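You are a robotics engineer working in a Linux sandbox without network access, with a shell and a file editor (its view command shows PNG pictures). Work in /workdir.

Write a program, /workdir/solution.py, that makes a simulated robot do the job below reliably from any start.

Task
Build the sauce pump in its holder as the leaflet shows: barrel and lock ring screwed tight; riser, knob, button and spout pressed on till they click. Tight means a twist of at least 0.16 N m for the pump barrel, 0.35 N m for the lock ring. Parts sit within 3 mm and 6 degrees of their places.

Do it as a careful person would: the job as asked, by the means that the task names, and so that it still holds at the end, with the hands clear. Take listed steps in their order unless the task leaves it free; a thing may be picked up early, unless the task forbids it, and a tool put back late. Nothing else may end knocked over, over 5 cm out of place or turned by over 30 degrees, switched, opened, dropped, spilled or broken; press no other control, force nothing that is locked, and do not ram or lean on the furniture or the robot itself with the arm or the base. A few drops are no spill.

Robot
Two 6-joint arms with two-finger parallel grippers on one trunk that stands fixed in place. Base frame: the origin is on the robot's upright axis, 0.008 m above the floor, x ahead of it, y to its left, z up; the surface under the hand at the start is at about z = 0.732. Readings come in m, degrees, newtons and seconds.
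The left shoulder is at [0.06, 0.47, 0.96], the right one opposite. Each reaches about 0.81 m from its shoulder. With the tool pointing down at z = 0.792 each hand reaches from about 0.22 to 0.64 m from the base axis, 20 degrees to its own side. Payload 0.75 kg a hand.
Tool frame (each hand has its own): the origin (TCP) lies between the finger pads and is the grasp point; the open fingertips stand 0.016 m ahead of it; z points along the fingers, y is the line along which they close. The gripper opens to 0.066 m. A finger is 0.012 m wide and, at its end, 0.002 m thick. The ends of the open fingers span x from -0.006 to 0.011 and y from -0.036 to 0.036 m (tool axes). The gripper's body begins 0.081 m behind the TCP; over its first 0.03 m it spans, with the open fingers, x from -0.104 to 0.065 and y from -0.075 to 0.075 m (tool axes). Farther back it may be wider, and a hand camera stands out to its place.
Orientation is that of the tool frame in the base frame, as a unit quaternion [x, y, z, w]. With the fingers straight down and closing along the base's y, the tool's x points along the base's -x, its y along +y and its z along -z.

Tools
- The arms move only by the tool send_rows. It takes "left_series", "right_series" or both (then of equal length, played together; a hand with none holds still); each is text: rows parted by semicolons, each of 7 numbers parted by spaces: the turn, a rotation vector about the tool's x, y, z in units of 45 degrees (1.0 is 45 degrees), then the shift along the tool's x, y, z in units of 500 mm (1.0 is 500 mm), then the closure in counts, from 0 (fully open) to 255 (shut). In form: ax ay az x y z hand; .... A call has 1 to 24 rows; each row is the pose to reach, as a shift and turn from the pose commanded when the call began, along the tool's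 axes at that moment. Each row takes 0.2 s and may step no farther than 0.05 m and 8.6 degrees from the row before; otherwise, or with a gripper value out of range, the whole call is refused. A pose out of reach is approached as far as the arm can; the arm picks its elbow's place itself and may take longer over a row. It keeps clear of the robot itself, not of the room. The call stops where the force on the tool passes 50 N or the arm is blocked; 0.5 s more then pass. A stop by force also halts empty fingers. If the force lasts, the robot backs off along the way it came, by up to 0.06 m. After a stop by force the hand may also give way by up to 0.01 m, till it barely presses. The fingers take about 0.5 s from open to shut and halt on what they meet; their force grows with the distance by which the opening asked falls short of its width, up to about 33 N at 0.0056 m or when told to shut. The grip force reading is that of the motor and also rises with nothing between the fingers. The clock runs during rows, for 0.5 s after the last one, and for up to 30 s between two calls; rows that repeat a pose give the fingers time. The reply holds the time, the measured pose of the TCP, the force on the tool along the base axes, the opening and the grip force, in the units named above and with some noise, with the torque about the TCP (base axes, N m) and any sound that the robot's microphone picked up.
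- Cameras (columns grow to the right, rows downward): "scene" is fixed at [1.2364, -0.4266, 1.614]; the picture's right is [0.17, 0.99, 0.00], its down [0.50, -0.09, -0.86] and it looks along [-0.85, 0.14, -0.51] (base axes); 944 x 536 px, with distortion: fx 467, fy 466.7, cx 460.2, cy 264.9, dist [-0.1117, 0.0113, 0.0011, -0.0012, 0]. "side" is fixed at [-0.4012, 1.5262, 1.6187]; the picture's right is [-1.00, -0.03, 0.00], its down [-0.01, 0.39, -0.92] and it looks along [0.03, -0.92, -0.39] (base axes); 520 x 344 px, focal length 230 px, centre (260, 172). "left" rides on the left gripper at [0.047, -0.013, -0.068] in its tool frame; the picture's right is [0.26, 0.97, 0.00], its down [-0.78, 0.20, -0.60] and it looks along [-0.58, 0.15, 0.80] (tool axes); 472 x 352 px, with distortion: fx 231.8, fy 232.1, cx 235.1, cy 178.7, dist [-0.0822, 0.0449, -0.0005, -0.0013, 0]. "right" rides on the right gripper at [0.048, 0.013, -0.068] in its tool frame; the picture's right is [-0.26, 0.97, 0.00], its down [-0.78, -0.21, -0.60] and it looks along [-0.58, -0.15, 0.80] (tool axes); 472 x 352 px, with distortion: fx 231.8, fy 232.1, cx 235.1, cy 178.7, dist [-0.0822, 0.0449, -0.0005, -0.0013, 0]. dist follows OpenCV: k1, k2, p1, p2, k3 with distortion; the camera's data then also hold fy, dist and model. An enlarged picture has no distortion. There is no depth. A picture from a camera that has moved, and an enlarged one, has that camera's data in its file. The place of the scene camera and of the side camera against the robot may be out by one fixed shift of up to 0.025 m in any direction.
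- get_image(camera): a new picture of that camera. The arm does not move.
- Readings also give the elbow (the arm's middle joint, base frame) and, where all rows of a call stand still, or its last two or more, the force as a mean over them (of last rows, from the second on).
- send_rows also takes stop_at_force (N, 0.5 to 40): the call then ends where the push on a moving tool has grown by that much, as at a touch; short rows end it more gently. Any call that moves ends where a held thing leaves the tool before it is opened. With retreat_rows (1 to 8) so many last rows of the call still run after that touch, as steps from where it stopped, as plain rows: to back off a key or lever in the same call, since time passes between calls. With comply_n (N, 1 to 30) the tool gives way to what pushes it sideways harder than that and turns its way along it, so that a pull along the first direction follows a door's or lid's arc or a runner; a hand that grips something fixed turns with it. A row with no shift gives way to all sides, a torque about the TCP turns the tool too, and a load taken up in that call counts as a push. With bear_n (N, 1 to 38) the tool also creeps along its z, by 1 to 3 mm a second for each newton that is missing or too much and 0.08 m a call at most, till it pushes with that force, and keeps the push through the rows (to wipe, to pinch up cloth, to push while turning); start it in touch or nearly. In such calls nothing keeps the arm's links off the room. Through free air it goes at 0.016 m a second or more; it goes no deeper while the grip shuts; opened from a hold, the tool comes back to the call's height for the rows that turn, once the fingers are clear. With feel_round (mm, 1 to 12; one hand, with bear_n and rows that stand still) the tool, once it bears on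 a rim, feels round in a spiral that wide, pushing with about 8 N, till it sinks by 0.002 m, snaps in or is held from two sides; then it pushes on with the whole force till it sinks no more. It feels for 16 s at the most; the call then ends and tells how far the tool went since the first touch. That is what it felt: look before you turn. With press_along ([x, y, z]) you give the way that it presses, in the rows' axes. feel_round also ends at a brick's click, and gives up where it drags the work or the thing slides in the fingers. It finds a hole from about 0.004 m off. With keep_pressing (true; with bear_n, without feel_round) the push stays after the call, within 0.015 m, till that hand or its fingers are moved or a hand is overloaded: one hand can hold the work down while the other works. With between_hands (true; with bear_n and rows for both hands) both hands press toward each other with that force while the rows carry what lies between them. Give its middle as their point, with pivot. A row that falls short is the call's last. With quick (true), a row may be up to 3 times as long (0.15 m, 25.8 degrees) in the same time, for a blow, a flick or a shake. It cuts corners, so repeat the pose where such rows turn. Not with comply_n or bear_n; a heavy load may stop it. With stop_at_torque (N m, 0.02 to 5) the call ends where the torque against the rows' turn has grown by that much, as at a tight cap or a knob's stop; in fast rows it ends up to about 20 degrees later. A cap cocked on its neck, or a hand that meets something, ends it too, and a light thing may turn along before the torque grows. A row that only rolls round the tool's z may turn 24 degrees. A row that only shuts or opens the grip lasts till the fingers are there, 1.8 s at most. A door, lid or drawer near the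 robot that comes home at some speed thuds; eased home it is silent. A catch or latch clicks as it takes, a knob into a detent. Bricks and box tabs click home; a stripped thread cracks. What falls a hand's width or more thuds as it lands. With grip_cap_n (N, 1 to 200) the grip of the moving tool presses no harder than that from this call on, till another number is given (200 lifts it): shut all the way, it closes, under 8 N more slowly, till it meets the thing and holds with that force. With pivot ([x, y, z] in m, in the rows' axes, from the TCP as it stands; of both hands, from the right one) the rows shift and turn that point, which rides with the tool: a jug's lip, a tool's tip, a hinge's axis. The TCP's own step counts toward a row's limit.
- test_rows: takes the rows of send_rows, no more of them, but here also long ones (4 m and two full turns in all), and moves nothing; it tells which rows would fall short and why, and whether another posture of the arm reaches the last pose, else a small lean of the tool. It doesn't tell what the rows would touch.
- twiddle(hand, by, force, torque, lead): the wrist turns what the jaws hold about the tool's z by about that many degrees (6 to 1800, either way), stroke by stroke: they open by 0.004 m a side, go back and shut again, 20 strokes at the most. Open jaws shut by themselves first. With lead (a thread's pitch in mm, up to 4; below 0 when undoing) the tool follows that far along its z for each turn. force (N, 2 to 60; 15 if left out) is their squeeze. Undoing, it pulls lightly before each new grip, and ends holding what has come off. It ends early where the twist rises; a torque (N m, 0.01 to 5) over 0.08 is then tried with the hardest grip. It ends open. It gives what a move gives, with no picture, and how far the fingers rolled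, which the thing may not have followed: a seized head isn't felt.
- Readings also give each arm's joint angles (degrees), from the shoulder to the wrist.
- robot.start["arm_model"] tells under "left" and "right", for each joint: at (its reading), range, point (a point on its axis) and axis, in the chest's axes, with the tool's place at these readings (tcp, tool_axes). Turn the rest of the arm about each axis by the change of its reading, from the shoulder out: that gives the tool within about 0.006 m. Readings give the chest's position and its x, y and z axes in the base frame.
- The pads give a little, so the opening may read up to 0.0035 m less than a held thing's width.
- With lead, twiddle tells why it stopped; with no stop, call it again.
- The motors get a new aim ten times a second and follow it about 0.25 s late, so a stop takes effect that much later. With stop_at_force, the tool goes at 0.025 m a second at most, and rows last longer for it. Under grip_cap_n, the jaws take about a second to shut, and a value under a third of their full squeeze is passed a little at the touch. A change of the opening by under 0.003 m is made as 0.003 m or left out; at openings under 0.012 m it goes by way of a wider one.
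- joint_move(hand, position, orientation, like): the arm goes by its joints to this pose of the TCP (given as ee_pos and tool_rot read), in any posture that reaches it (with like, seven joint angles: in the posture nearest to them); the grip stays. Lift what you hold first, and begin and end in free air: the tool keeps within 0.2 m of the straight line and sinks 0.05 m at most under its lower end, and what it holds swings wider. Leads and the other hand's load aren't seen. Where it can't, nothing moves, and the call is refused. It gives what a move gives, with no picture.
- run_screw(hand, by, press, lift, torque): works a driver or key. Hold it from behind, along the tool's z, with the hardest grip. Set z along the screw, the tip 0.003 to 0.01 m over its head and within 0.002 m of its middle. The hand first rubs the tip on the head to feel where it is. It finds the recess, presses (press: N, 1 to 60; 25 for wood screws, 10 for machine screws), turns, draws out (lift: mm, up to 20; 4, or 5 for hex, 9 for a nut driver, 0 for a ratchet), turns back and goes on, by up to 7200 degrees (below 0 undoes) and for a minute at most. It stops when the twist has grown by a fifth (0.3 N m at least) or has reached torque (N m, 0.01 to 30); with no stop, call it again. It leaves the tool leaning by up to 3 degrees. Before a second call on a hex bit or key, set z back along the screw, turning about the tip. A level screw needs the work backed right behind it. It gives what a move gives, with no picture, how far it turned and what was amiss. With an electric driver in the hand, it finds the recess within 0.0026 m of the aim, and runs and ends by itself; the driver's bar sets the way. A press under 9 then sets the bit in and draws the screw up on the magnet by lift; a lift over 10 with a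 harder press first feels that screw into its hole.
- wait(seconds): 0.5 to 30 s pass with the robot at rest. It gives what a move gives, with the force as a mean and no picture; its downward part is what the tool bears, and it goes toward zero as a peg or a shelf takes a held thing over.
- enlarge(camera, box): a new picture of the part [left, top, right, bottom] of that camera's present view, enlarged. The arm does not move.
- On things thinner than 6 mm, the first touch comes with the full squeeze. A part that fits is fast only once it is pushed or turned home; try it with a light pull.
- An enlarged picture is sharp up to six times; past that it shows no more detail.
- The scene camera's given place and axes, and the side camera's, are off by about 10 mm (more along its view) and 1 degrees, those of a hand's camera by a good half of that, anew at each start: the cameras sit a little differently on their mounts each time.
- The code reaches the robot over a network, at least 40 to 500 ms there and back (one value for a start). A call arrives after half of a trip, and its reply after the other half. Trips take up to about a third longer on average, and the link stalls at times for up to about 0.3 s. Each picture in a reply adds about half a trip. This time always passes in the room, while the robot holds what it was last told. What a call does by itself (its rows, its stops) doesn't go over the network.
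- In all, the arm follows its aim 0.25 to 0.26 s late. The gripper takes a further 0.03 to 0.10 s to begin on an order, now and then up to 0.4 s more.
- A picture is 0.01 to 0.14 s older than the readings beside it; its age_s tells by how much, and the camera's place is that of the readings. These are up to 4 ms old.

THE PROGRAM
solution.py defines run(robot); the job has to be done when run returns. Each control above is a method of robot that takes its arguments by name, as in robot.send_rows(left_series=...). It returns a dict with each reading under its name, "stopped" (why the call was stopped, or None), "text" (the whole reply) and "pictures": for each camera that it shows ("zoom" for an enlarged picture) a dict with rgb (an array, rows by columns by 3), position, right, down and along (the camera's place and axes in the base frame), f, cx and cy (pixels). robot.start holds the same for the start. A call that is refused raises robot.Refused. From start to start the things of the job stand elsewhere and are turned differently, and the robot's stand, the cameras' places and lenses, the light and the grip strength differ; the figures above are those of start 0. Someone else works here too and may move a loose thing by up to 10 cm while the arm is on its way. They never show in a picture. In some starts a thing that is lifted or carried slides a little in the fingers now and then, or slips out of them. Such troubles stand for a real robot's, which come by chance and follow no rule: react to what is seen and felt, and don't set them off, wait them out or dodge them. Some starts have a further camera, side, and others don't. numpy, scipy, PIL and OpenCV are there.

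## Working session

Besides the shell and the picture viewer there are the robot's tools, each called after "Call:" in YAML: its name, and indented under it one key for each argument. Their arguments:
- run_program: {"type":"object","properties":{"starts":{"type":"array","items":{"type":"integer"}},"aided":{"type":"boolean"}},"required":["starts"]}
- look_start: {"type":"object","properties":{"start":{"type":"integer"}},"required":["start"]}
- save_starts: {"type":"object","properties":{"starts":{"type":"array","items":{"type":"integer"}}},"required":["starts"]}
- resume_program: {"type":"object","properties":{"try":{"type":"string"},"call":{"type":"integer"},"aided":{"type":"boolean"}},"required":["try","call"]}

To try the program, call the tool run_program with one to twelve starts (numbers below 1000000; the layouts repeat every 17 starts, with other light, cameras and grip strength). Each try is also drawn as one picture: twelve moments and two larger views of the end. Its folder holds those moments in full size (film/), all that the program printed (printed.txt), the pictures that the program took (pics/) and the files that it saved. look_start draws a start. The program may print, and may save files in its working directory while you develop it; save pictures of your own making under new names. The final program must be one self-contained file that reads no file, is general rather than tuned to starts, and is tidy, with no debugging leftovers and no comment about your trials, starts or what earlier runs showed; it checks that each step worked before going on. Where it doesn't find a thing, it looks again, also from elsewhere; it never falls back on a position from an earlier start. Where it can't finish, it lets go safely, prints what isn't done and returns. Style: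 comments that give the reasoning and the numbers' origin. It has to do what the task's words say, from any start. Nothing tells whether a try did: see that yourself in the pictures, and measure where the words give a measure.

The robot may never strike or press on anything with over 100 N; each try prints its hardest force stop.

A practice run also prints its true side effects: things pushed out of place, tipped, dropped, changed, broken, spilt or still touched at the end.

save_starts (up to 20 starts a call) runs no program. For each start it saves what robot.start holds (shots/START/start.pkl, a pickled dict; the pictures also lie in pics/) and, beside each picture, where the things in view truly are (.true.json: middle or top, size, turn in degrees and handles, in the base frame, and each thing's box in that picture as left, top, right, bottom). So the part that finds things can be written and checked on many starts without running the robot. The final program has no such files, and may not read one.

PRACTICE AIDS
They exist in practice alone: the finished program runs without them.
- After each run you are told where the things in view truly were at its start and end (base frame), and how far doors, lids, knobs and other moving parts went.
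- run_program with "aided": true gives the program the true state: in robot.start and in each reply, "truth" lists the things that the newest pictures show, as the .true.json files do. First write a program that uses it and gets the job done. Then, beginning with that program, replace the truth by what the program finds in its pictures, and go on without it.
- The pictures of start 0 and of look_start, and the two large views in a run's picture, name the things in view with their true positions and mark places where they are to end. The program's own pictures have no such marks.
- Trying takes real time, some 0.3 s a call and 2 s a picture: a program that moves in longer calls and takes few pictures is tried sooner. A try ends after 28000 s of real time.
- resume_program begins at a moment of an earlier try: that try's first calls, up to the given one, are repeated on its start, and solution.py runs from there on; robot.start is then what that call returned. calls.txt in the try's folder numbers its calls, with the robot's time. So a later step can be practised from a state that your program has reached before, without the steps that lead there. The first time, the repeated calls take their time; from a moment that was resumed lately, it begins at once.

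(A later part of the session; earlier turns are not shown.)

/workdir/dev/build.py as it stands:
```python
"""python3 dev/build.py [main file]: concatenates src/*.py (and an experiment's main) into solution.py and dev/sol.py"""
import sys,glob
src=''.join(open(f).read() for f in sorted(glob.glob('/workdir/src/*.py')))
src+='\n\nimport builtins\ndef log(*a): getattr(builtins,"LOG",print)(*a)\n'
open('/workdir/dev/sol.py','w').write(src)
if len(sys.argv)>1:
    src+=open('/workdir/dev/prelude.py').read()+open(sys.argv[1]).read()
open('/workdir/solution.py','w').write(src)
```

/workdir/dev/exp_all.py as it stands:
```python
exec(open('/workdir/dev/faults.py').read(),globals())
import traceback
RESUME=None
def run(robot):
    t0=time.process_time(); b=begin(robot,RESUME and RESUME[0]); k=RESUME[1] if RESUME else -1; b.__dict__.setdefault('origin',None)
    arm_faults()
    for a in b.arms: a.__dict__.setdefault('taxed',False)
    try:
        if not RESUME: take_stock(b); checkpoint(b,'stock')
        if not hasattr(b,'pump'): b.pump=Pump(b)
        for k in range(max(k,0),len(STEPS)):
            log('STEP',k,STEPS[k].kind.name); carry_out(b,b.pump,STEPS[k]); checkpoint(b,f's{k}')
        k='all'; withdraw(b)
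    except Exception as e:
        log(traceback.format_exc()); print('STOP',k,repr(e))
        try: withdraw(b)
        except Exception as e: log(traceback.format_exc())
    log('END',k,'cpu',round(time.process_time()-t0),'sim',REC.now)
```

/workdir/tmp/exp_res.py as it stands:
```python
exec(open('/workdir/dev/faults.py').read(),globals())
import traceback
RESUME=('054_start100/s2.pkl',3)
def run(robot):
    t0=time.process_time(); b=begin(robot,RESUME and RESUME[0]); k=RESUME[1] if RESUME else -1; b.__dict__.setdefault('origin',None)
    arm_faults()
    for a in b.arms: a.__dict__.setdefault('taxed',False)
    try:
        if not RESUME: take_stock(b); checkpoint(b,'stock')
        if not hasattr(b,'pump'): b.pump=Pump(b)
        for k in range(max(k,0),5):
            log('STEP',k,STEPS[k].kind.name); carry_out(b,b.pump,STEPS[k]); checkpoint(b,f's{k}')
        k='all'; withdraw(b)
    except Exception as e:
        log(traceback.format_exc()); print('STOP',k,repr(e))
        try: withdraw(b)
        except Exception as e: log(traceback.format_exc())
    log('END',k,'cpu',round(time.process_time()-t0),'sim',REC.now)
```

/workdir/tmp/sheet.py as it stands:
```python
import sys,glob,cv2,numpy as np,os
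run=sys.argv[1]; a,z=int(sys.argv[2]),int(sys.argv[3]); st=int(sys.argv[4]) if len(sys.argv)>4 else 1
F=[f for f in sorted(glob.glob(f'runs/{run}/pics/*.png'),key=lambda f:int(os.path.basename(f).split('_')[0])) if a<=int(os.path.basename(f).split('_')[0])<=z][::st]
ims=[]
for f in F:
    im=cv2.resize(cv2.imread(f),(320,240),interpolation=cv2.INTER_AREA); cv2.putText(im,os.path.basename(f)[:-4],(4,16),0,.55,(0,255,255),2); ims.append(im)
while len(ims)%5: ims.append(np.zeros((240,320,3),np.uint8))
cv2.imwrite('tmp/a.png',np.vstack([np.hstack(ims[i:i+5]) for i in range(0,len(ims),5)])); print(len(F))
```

View /workdir/tmp/b.png

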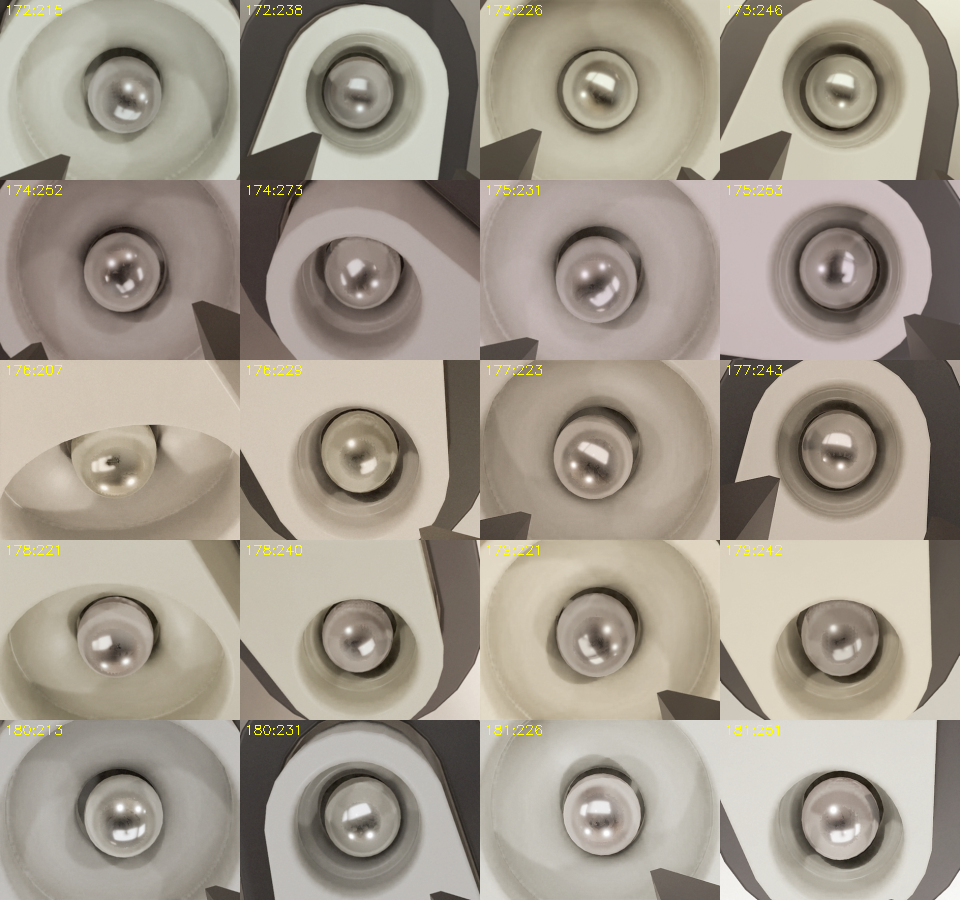

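View /workdir/tmp/c.png

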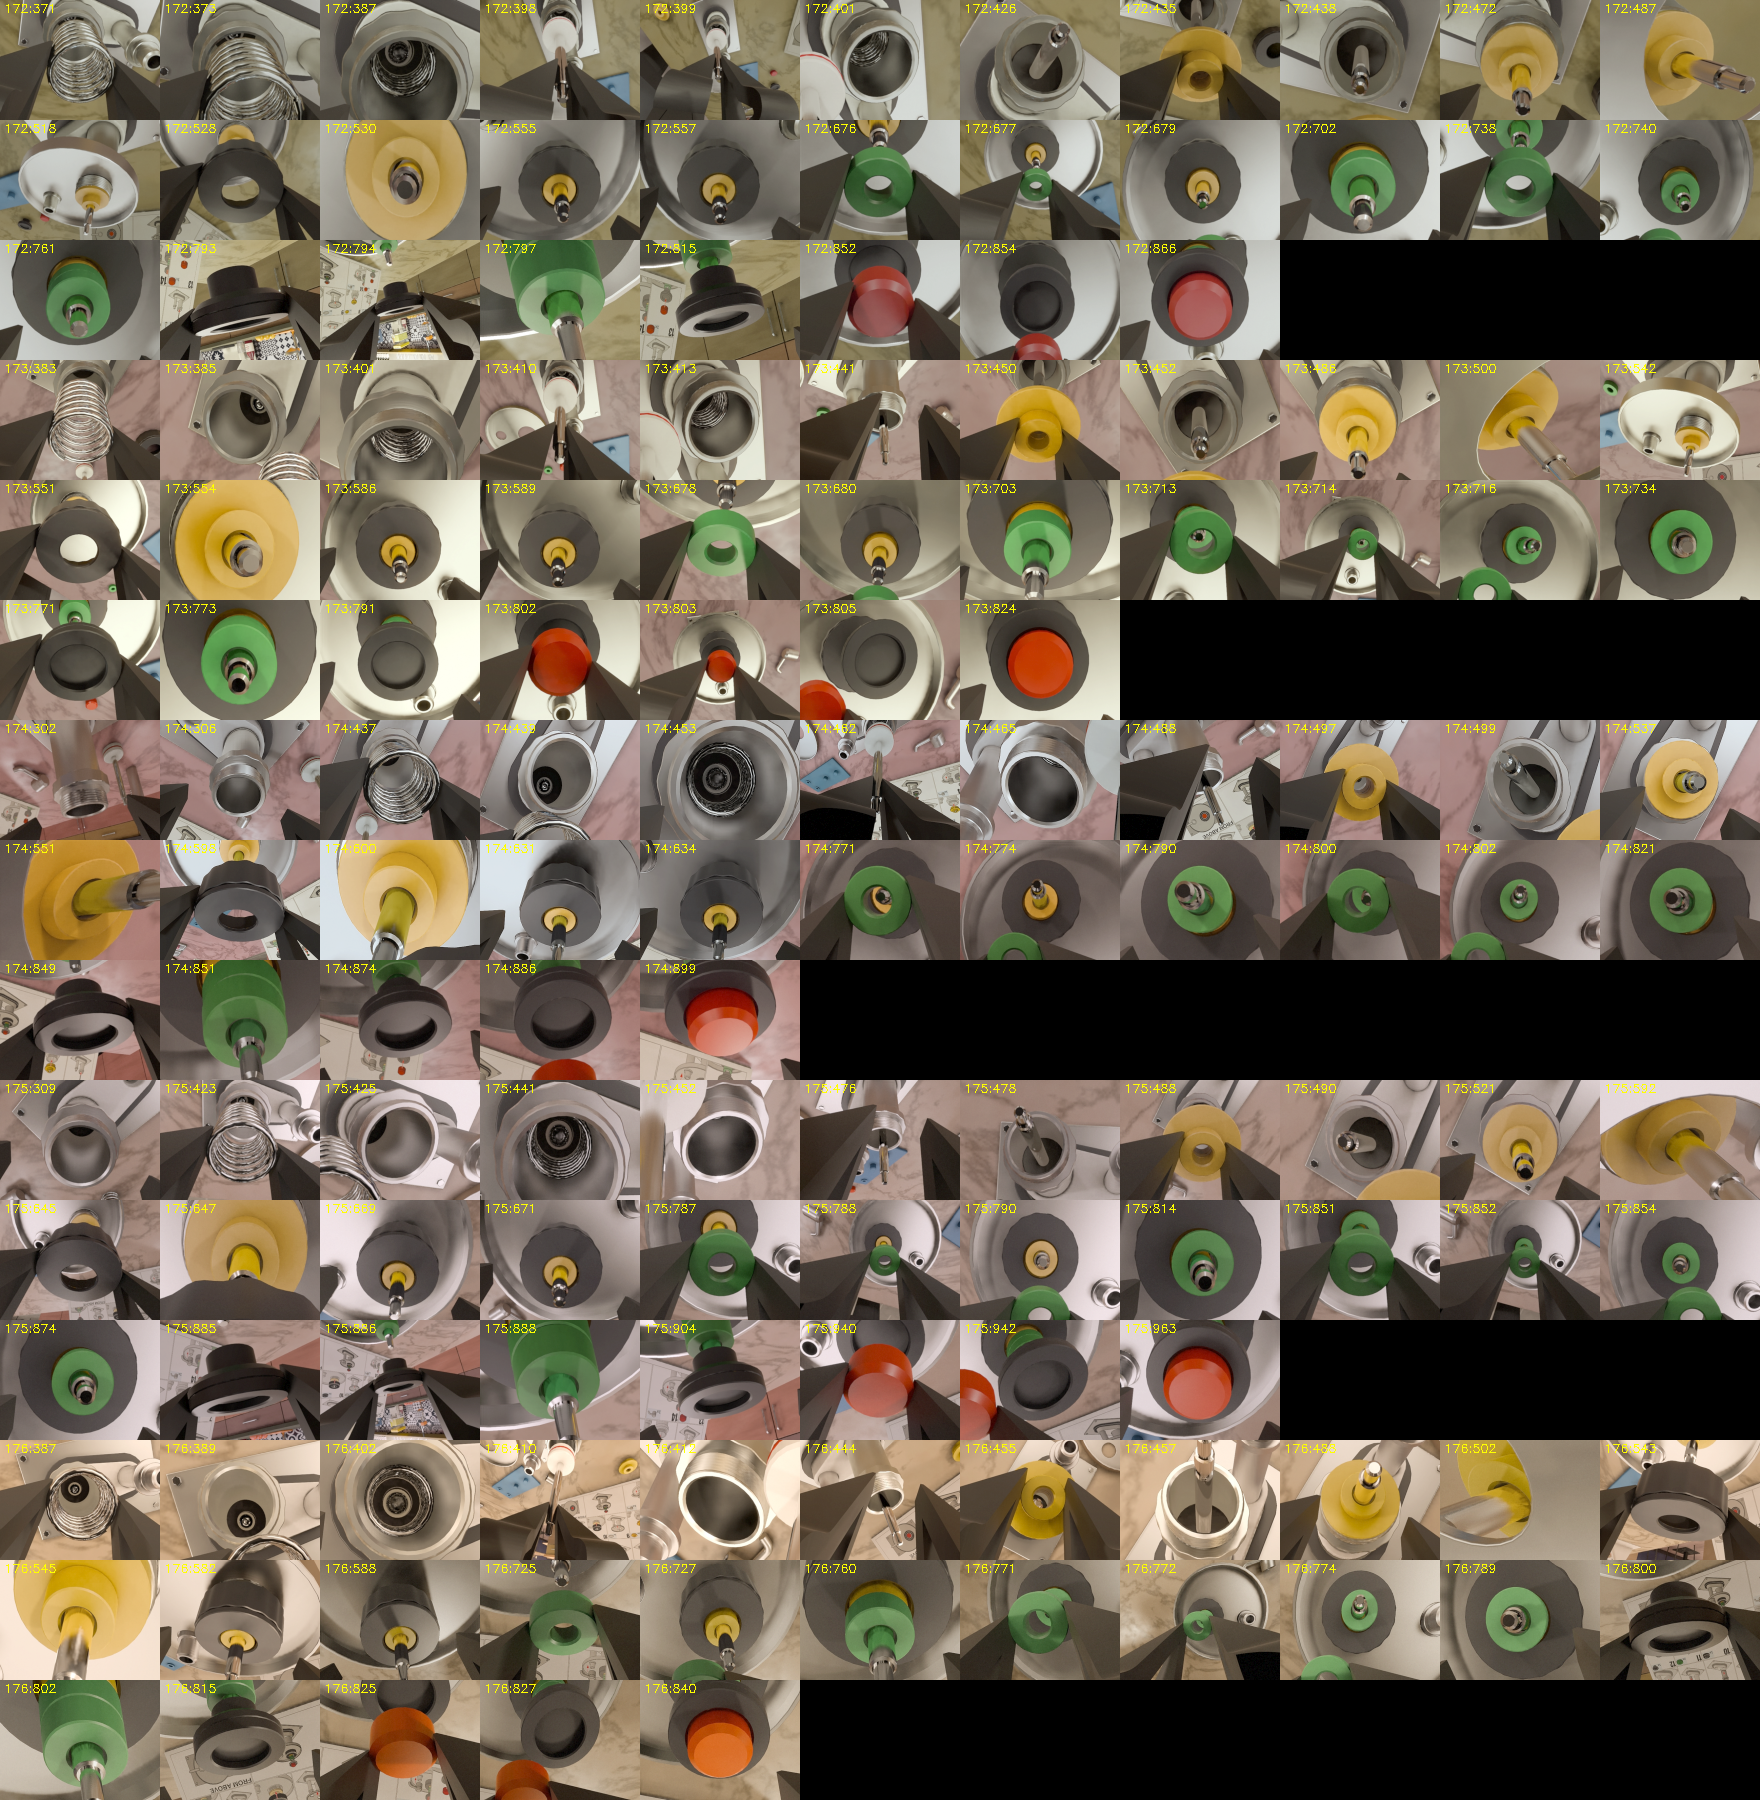

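View /workdir/tmp/a.png

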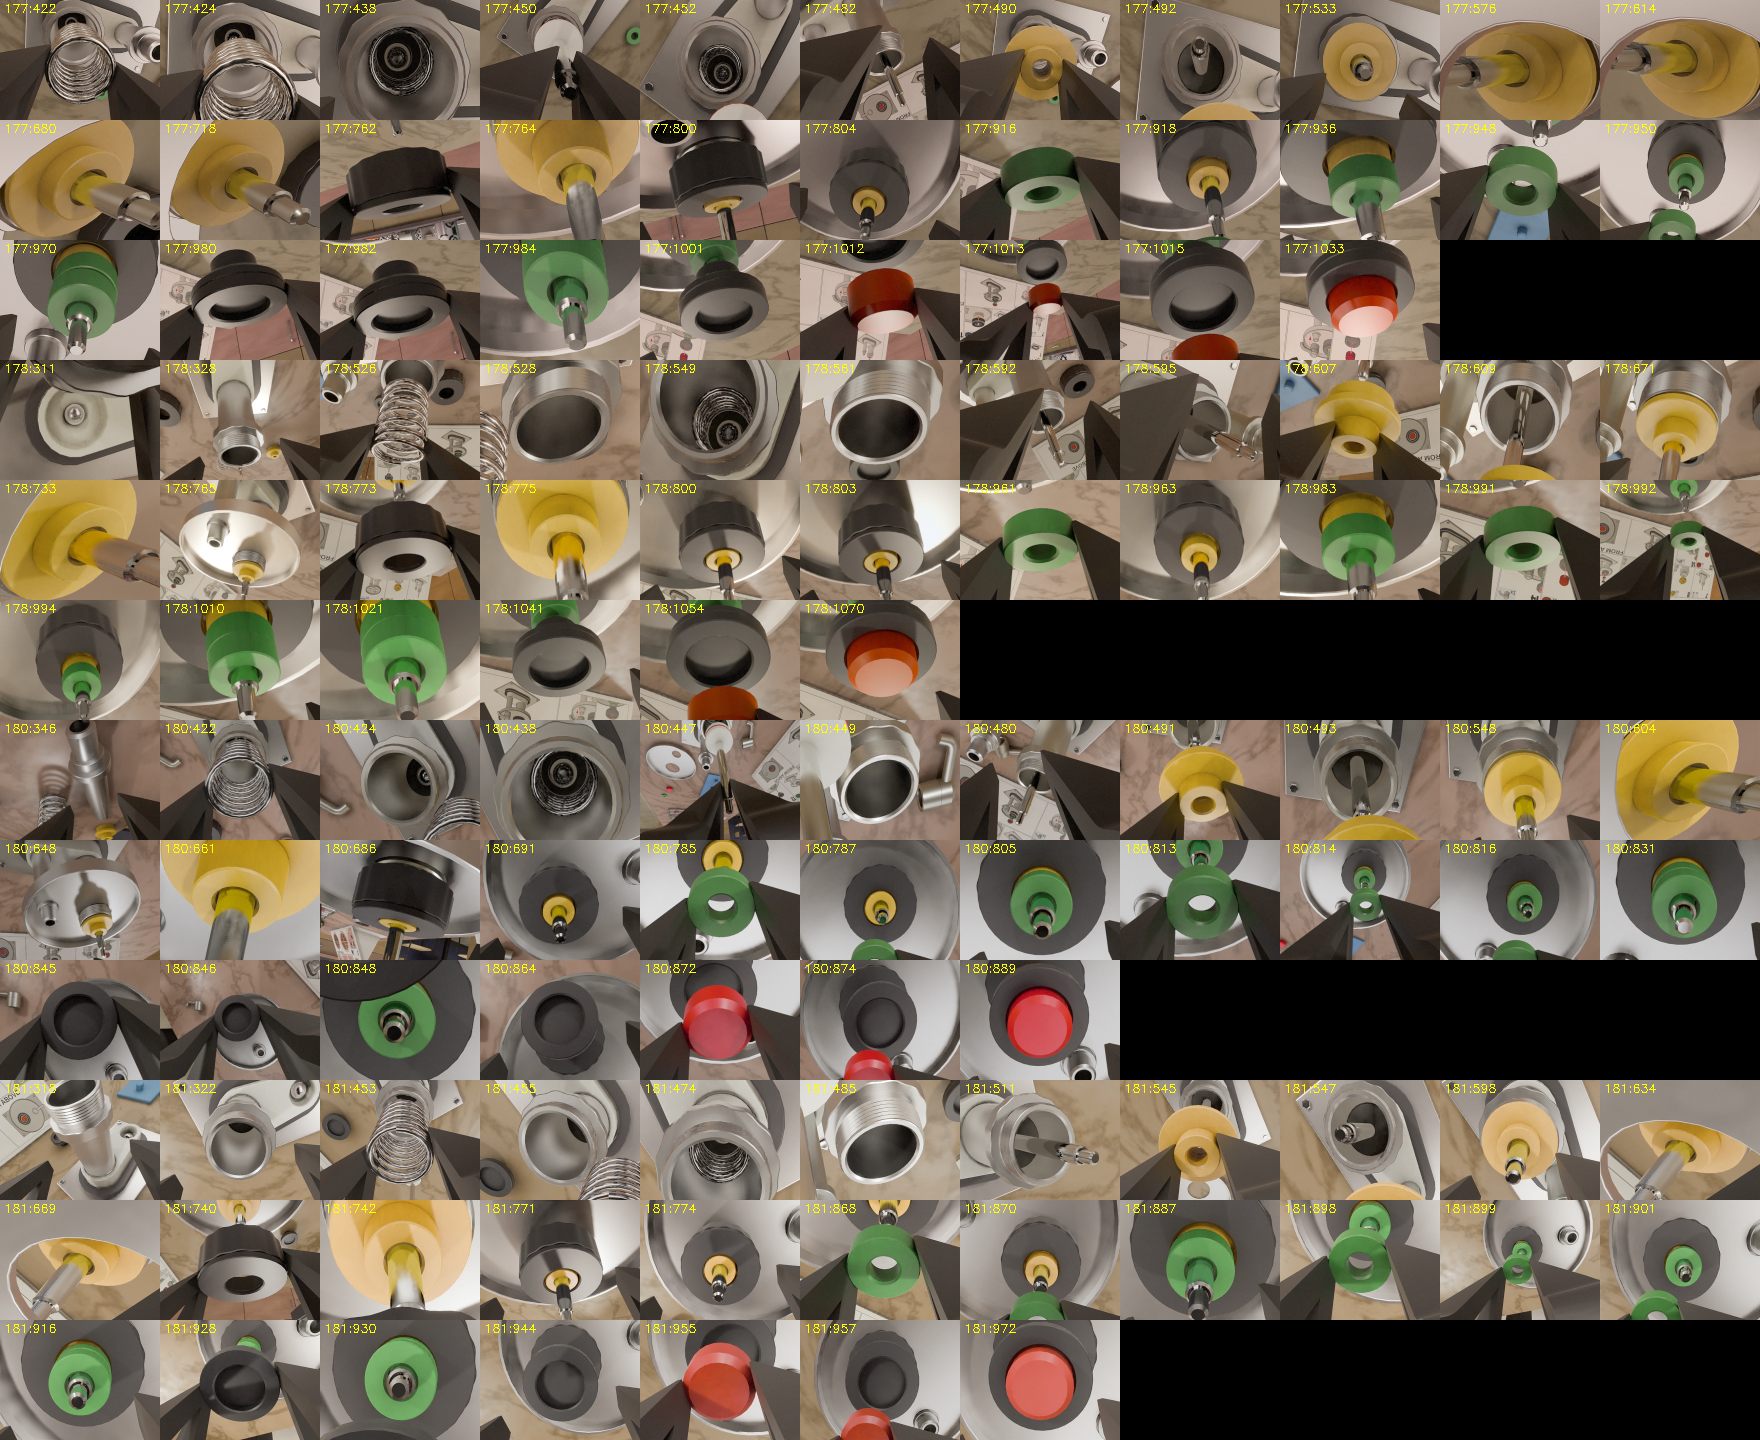

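```bash
cd /workdir && python3 tmp/sheet.py 066_start175 520 640; ls runs/066_start175/pics | sed 's/_.*//' | sort -nu | awk '$1>=515 && $1<=645' | tr '\n' ' '; echo; sed -n 480,575p runs/066_start175/calls.txt | tr '\n' ';'; cat dev/go.sh
```

```text
24
521 524 529 539 543 545 547 549 551 553 557 563 564 570 572 574 578 580 582 587 589 592 637 639 643 645 
480 1147.9 s send_rows;481 1152.9 s send_rows;482 1157.7 s send_rows;483 1162.5 s send_rows;484 1163.5 s send_rows;485 1164.7 s send_rows;486 1167.2 s send_rows;487 1167.4 s enlarge;488 1173.0 s send_rows;489 1174.7 s send_rows;490 1178.8 s send_rows;491 1179.0 s enlarge;492 1184.1 s send_rows;493 1184.2 s get_image;494 1186.9 s send_rows;495 1187.1 s get_image;496 1189.3 s send_rows;497 1189.5 s get_image;498 1191.7 s send_rows;499 1191.8 s get_image;500 1193.6 s send_rows;501 1193.8 s get_image;502 1202.5 s send_rows;503 1208.1 s send_rows;504 1209.9 s send_rows;505 1210.1 s enlarge;506 1214.4 s send_rows;507 1217.6 s send_rows;508 1218.7 s send_rows;509 1220.2 s send_rows;510 1220.3 s get_image;511 1220.7 s get_image;512 1225.0 s send_rows;513 1226.0 s send_rows;514 1227.3 s send_rows;515 1229.0 s send_rows;516 1232.3 s send_rows;517 1232.6 s enlarge;518 1237.5 s send_rows;519 1237.8 s enlarge;520 1247.2 s send_rows;521 1247.4 s enlarge;522 1248.6 s send_rows;523 1250.5 s send_rows;524 1252.9 s send_rows;525 1253.1 s enlarge;526 1257.3 s send_rows;527 1257.5 s enlarge;528 1266.1 s send_rows;529 1266.3 s enlarge;530 1270.6 s send_rows;531 1273.8 s send_rows;532 1274.7 s send_rows;533 1276.2 s send_rows;534 1276.3 s get_image;535 1281.4 s send_rows;536 1281.6 s get_image;537 1283.6 s send_rows;538 1283.7 s enlarge;539 1285.3 s send_rows;540 1288.2 s send_rows;541 1291.5 s send_rows;542 1294.8 s send_rows;543 1296.7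 s send_rows;544 1298.5 s send_rows;545 1300.4 s send_rows;546 1302.3 s send_rows;547 1304.2 s send_rows;548 1306.1 s send_rows;549 1308.0 s send_rows;550 1309.9 s send_rows;551 1311.7 s send_rows;552 1313.6 s send_rows;553 1315.5 s send_rows;554 1317.4 s send_rows;555 1319.2 s send_rows;556 1321.1 s send_rows;557 1323.0 s send_rows;558 1324.8 s send_rows;559 1326.7 s send_rows;560 1328.6 s send_rows;561 1330.5 s send_rows;562 1332.3 s send_rows;563 1334.2 s send_rows;564 1336.1 s send_rows;565 1338.0 s send_rows;566 1339.9 s send_rows;567 1341.8 s send_rows;568 1343.7 s send_rows;569 1345.6 s send_rows;570 1347.5 s send_rows;571 1352.5 s send_rows;572 1357.6 s send_rows;573 1359.5 s send_rows;574 1361.3 s send_rows;575 1363.2 s send_rows;#!/bin/bash
# dev/go.sh            -> full run;  dev/go.sh 040_start17 s3 -> resume after checkpoint s3 (prints the call number)
cd /workdir; rm -rf tmp/fault_taken; mkdir tmp/fault_taken; echo faults: $(cat tmp/faults.txt | tr '\n' '|')
if [ -z "$1" ]; then python3 dev/build.py dev/exp_all.py; exit; fi
n=$([ "$2" = stock ] && echo 0 || echo $(( ${2#s} + 1 )))
sed "s|^RESUME=None|RESUME=('$1/$2.pkl',$n)|" dev/exp_all.py > tmp/exp_res.py; python3 dev/build.py tmp/exp_res.py
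grep "checkpoint $2$" runs/$1/log.txt
```

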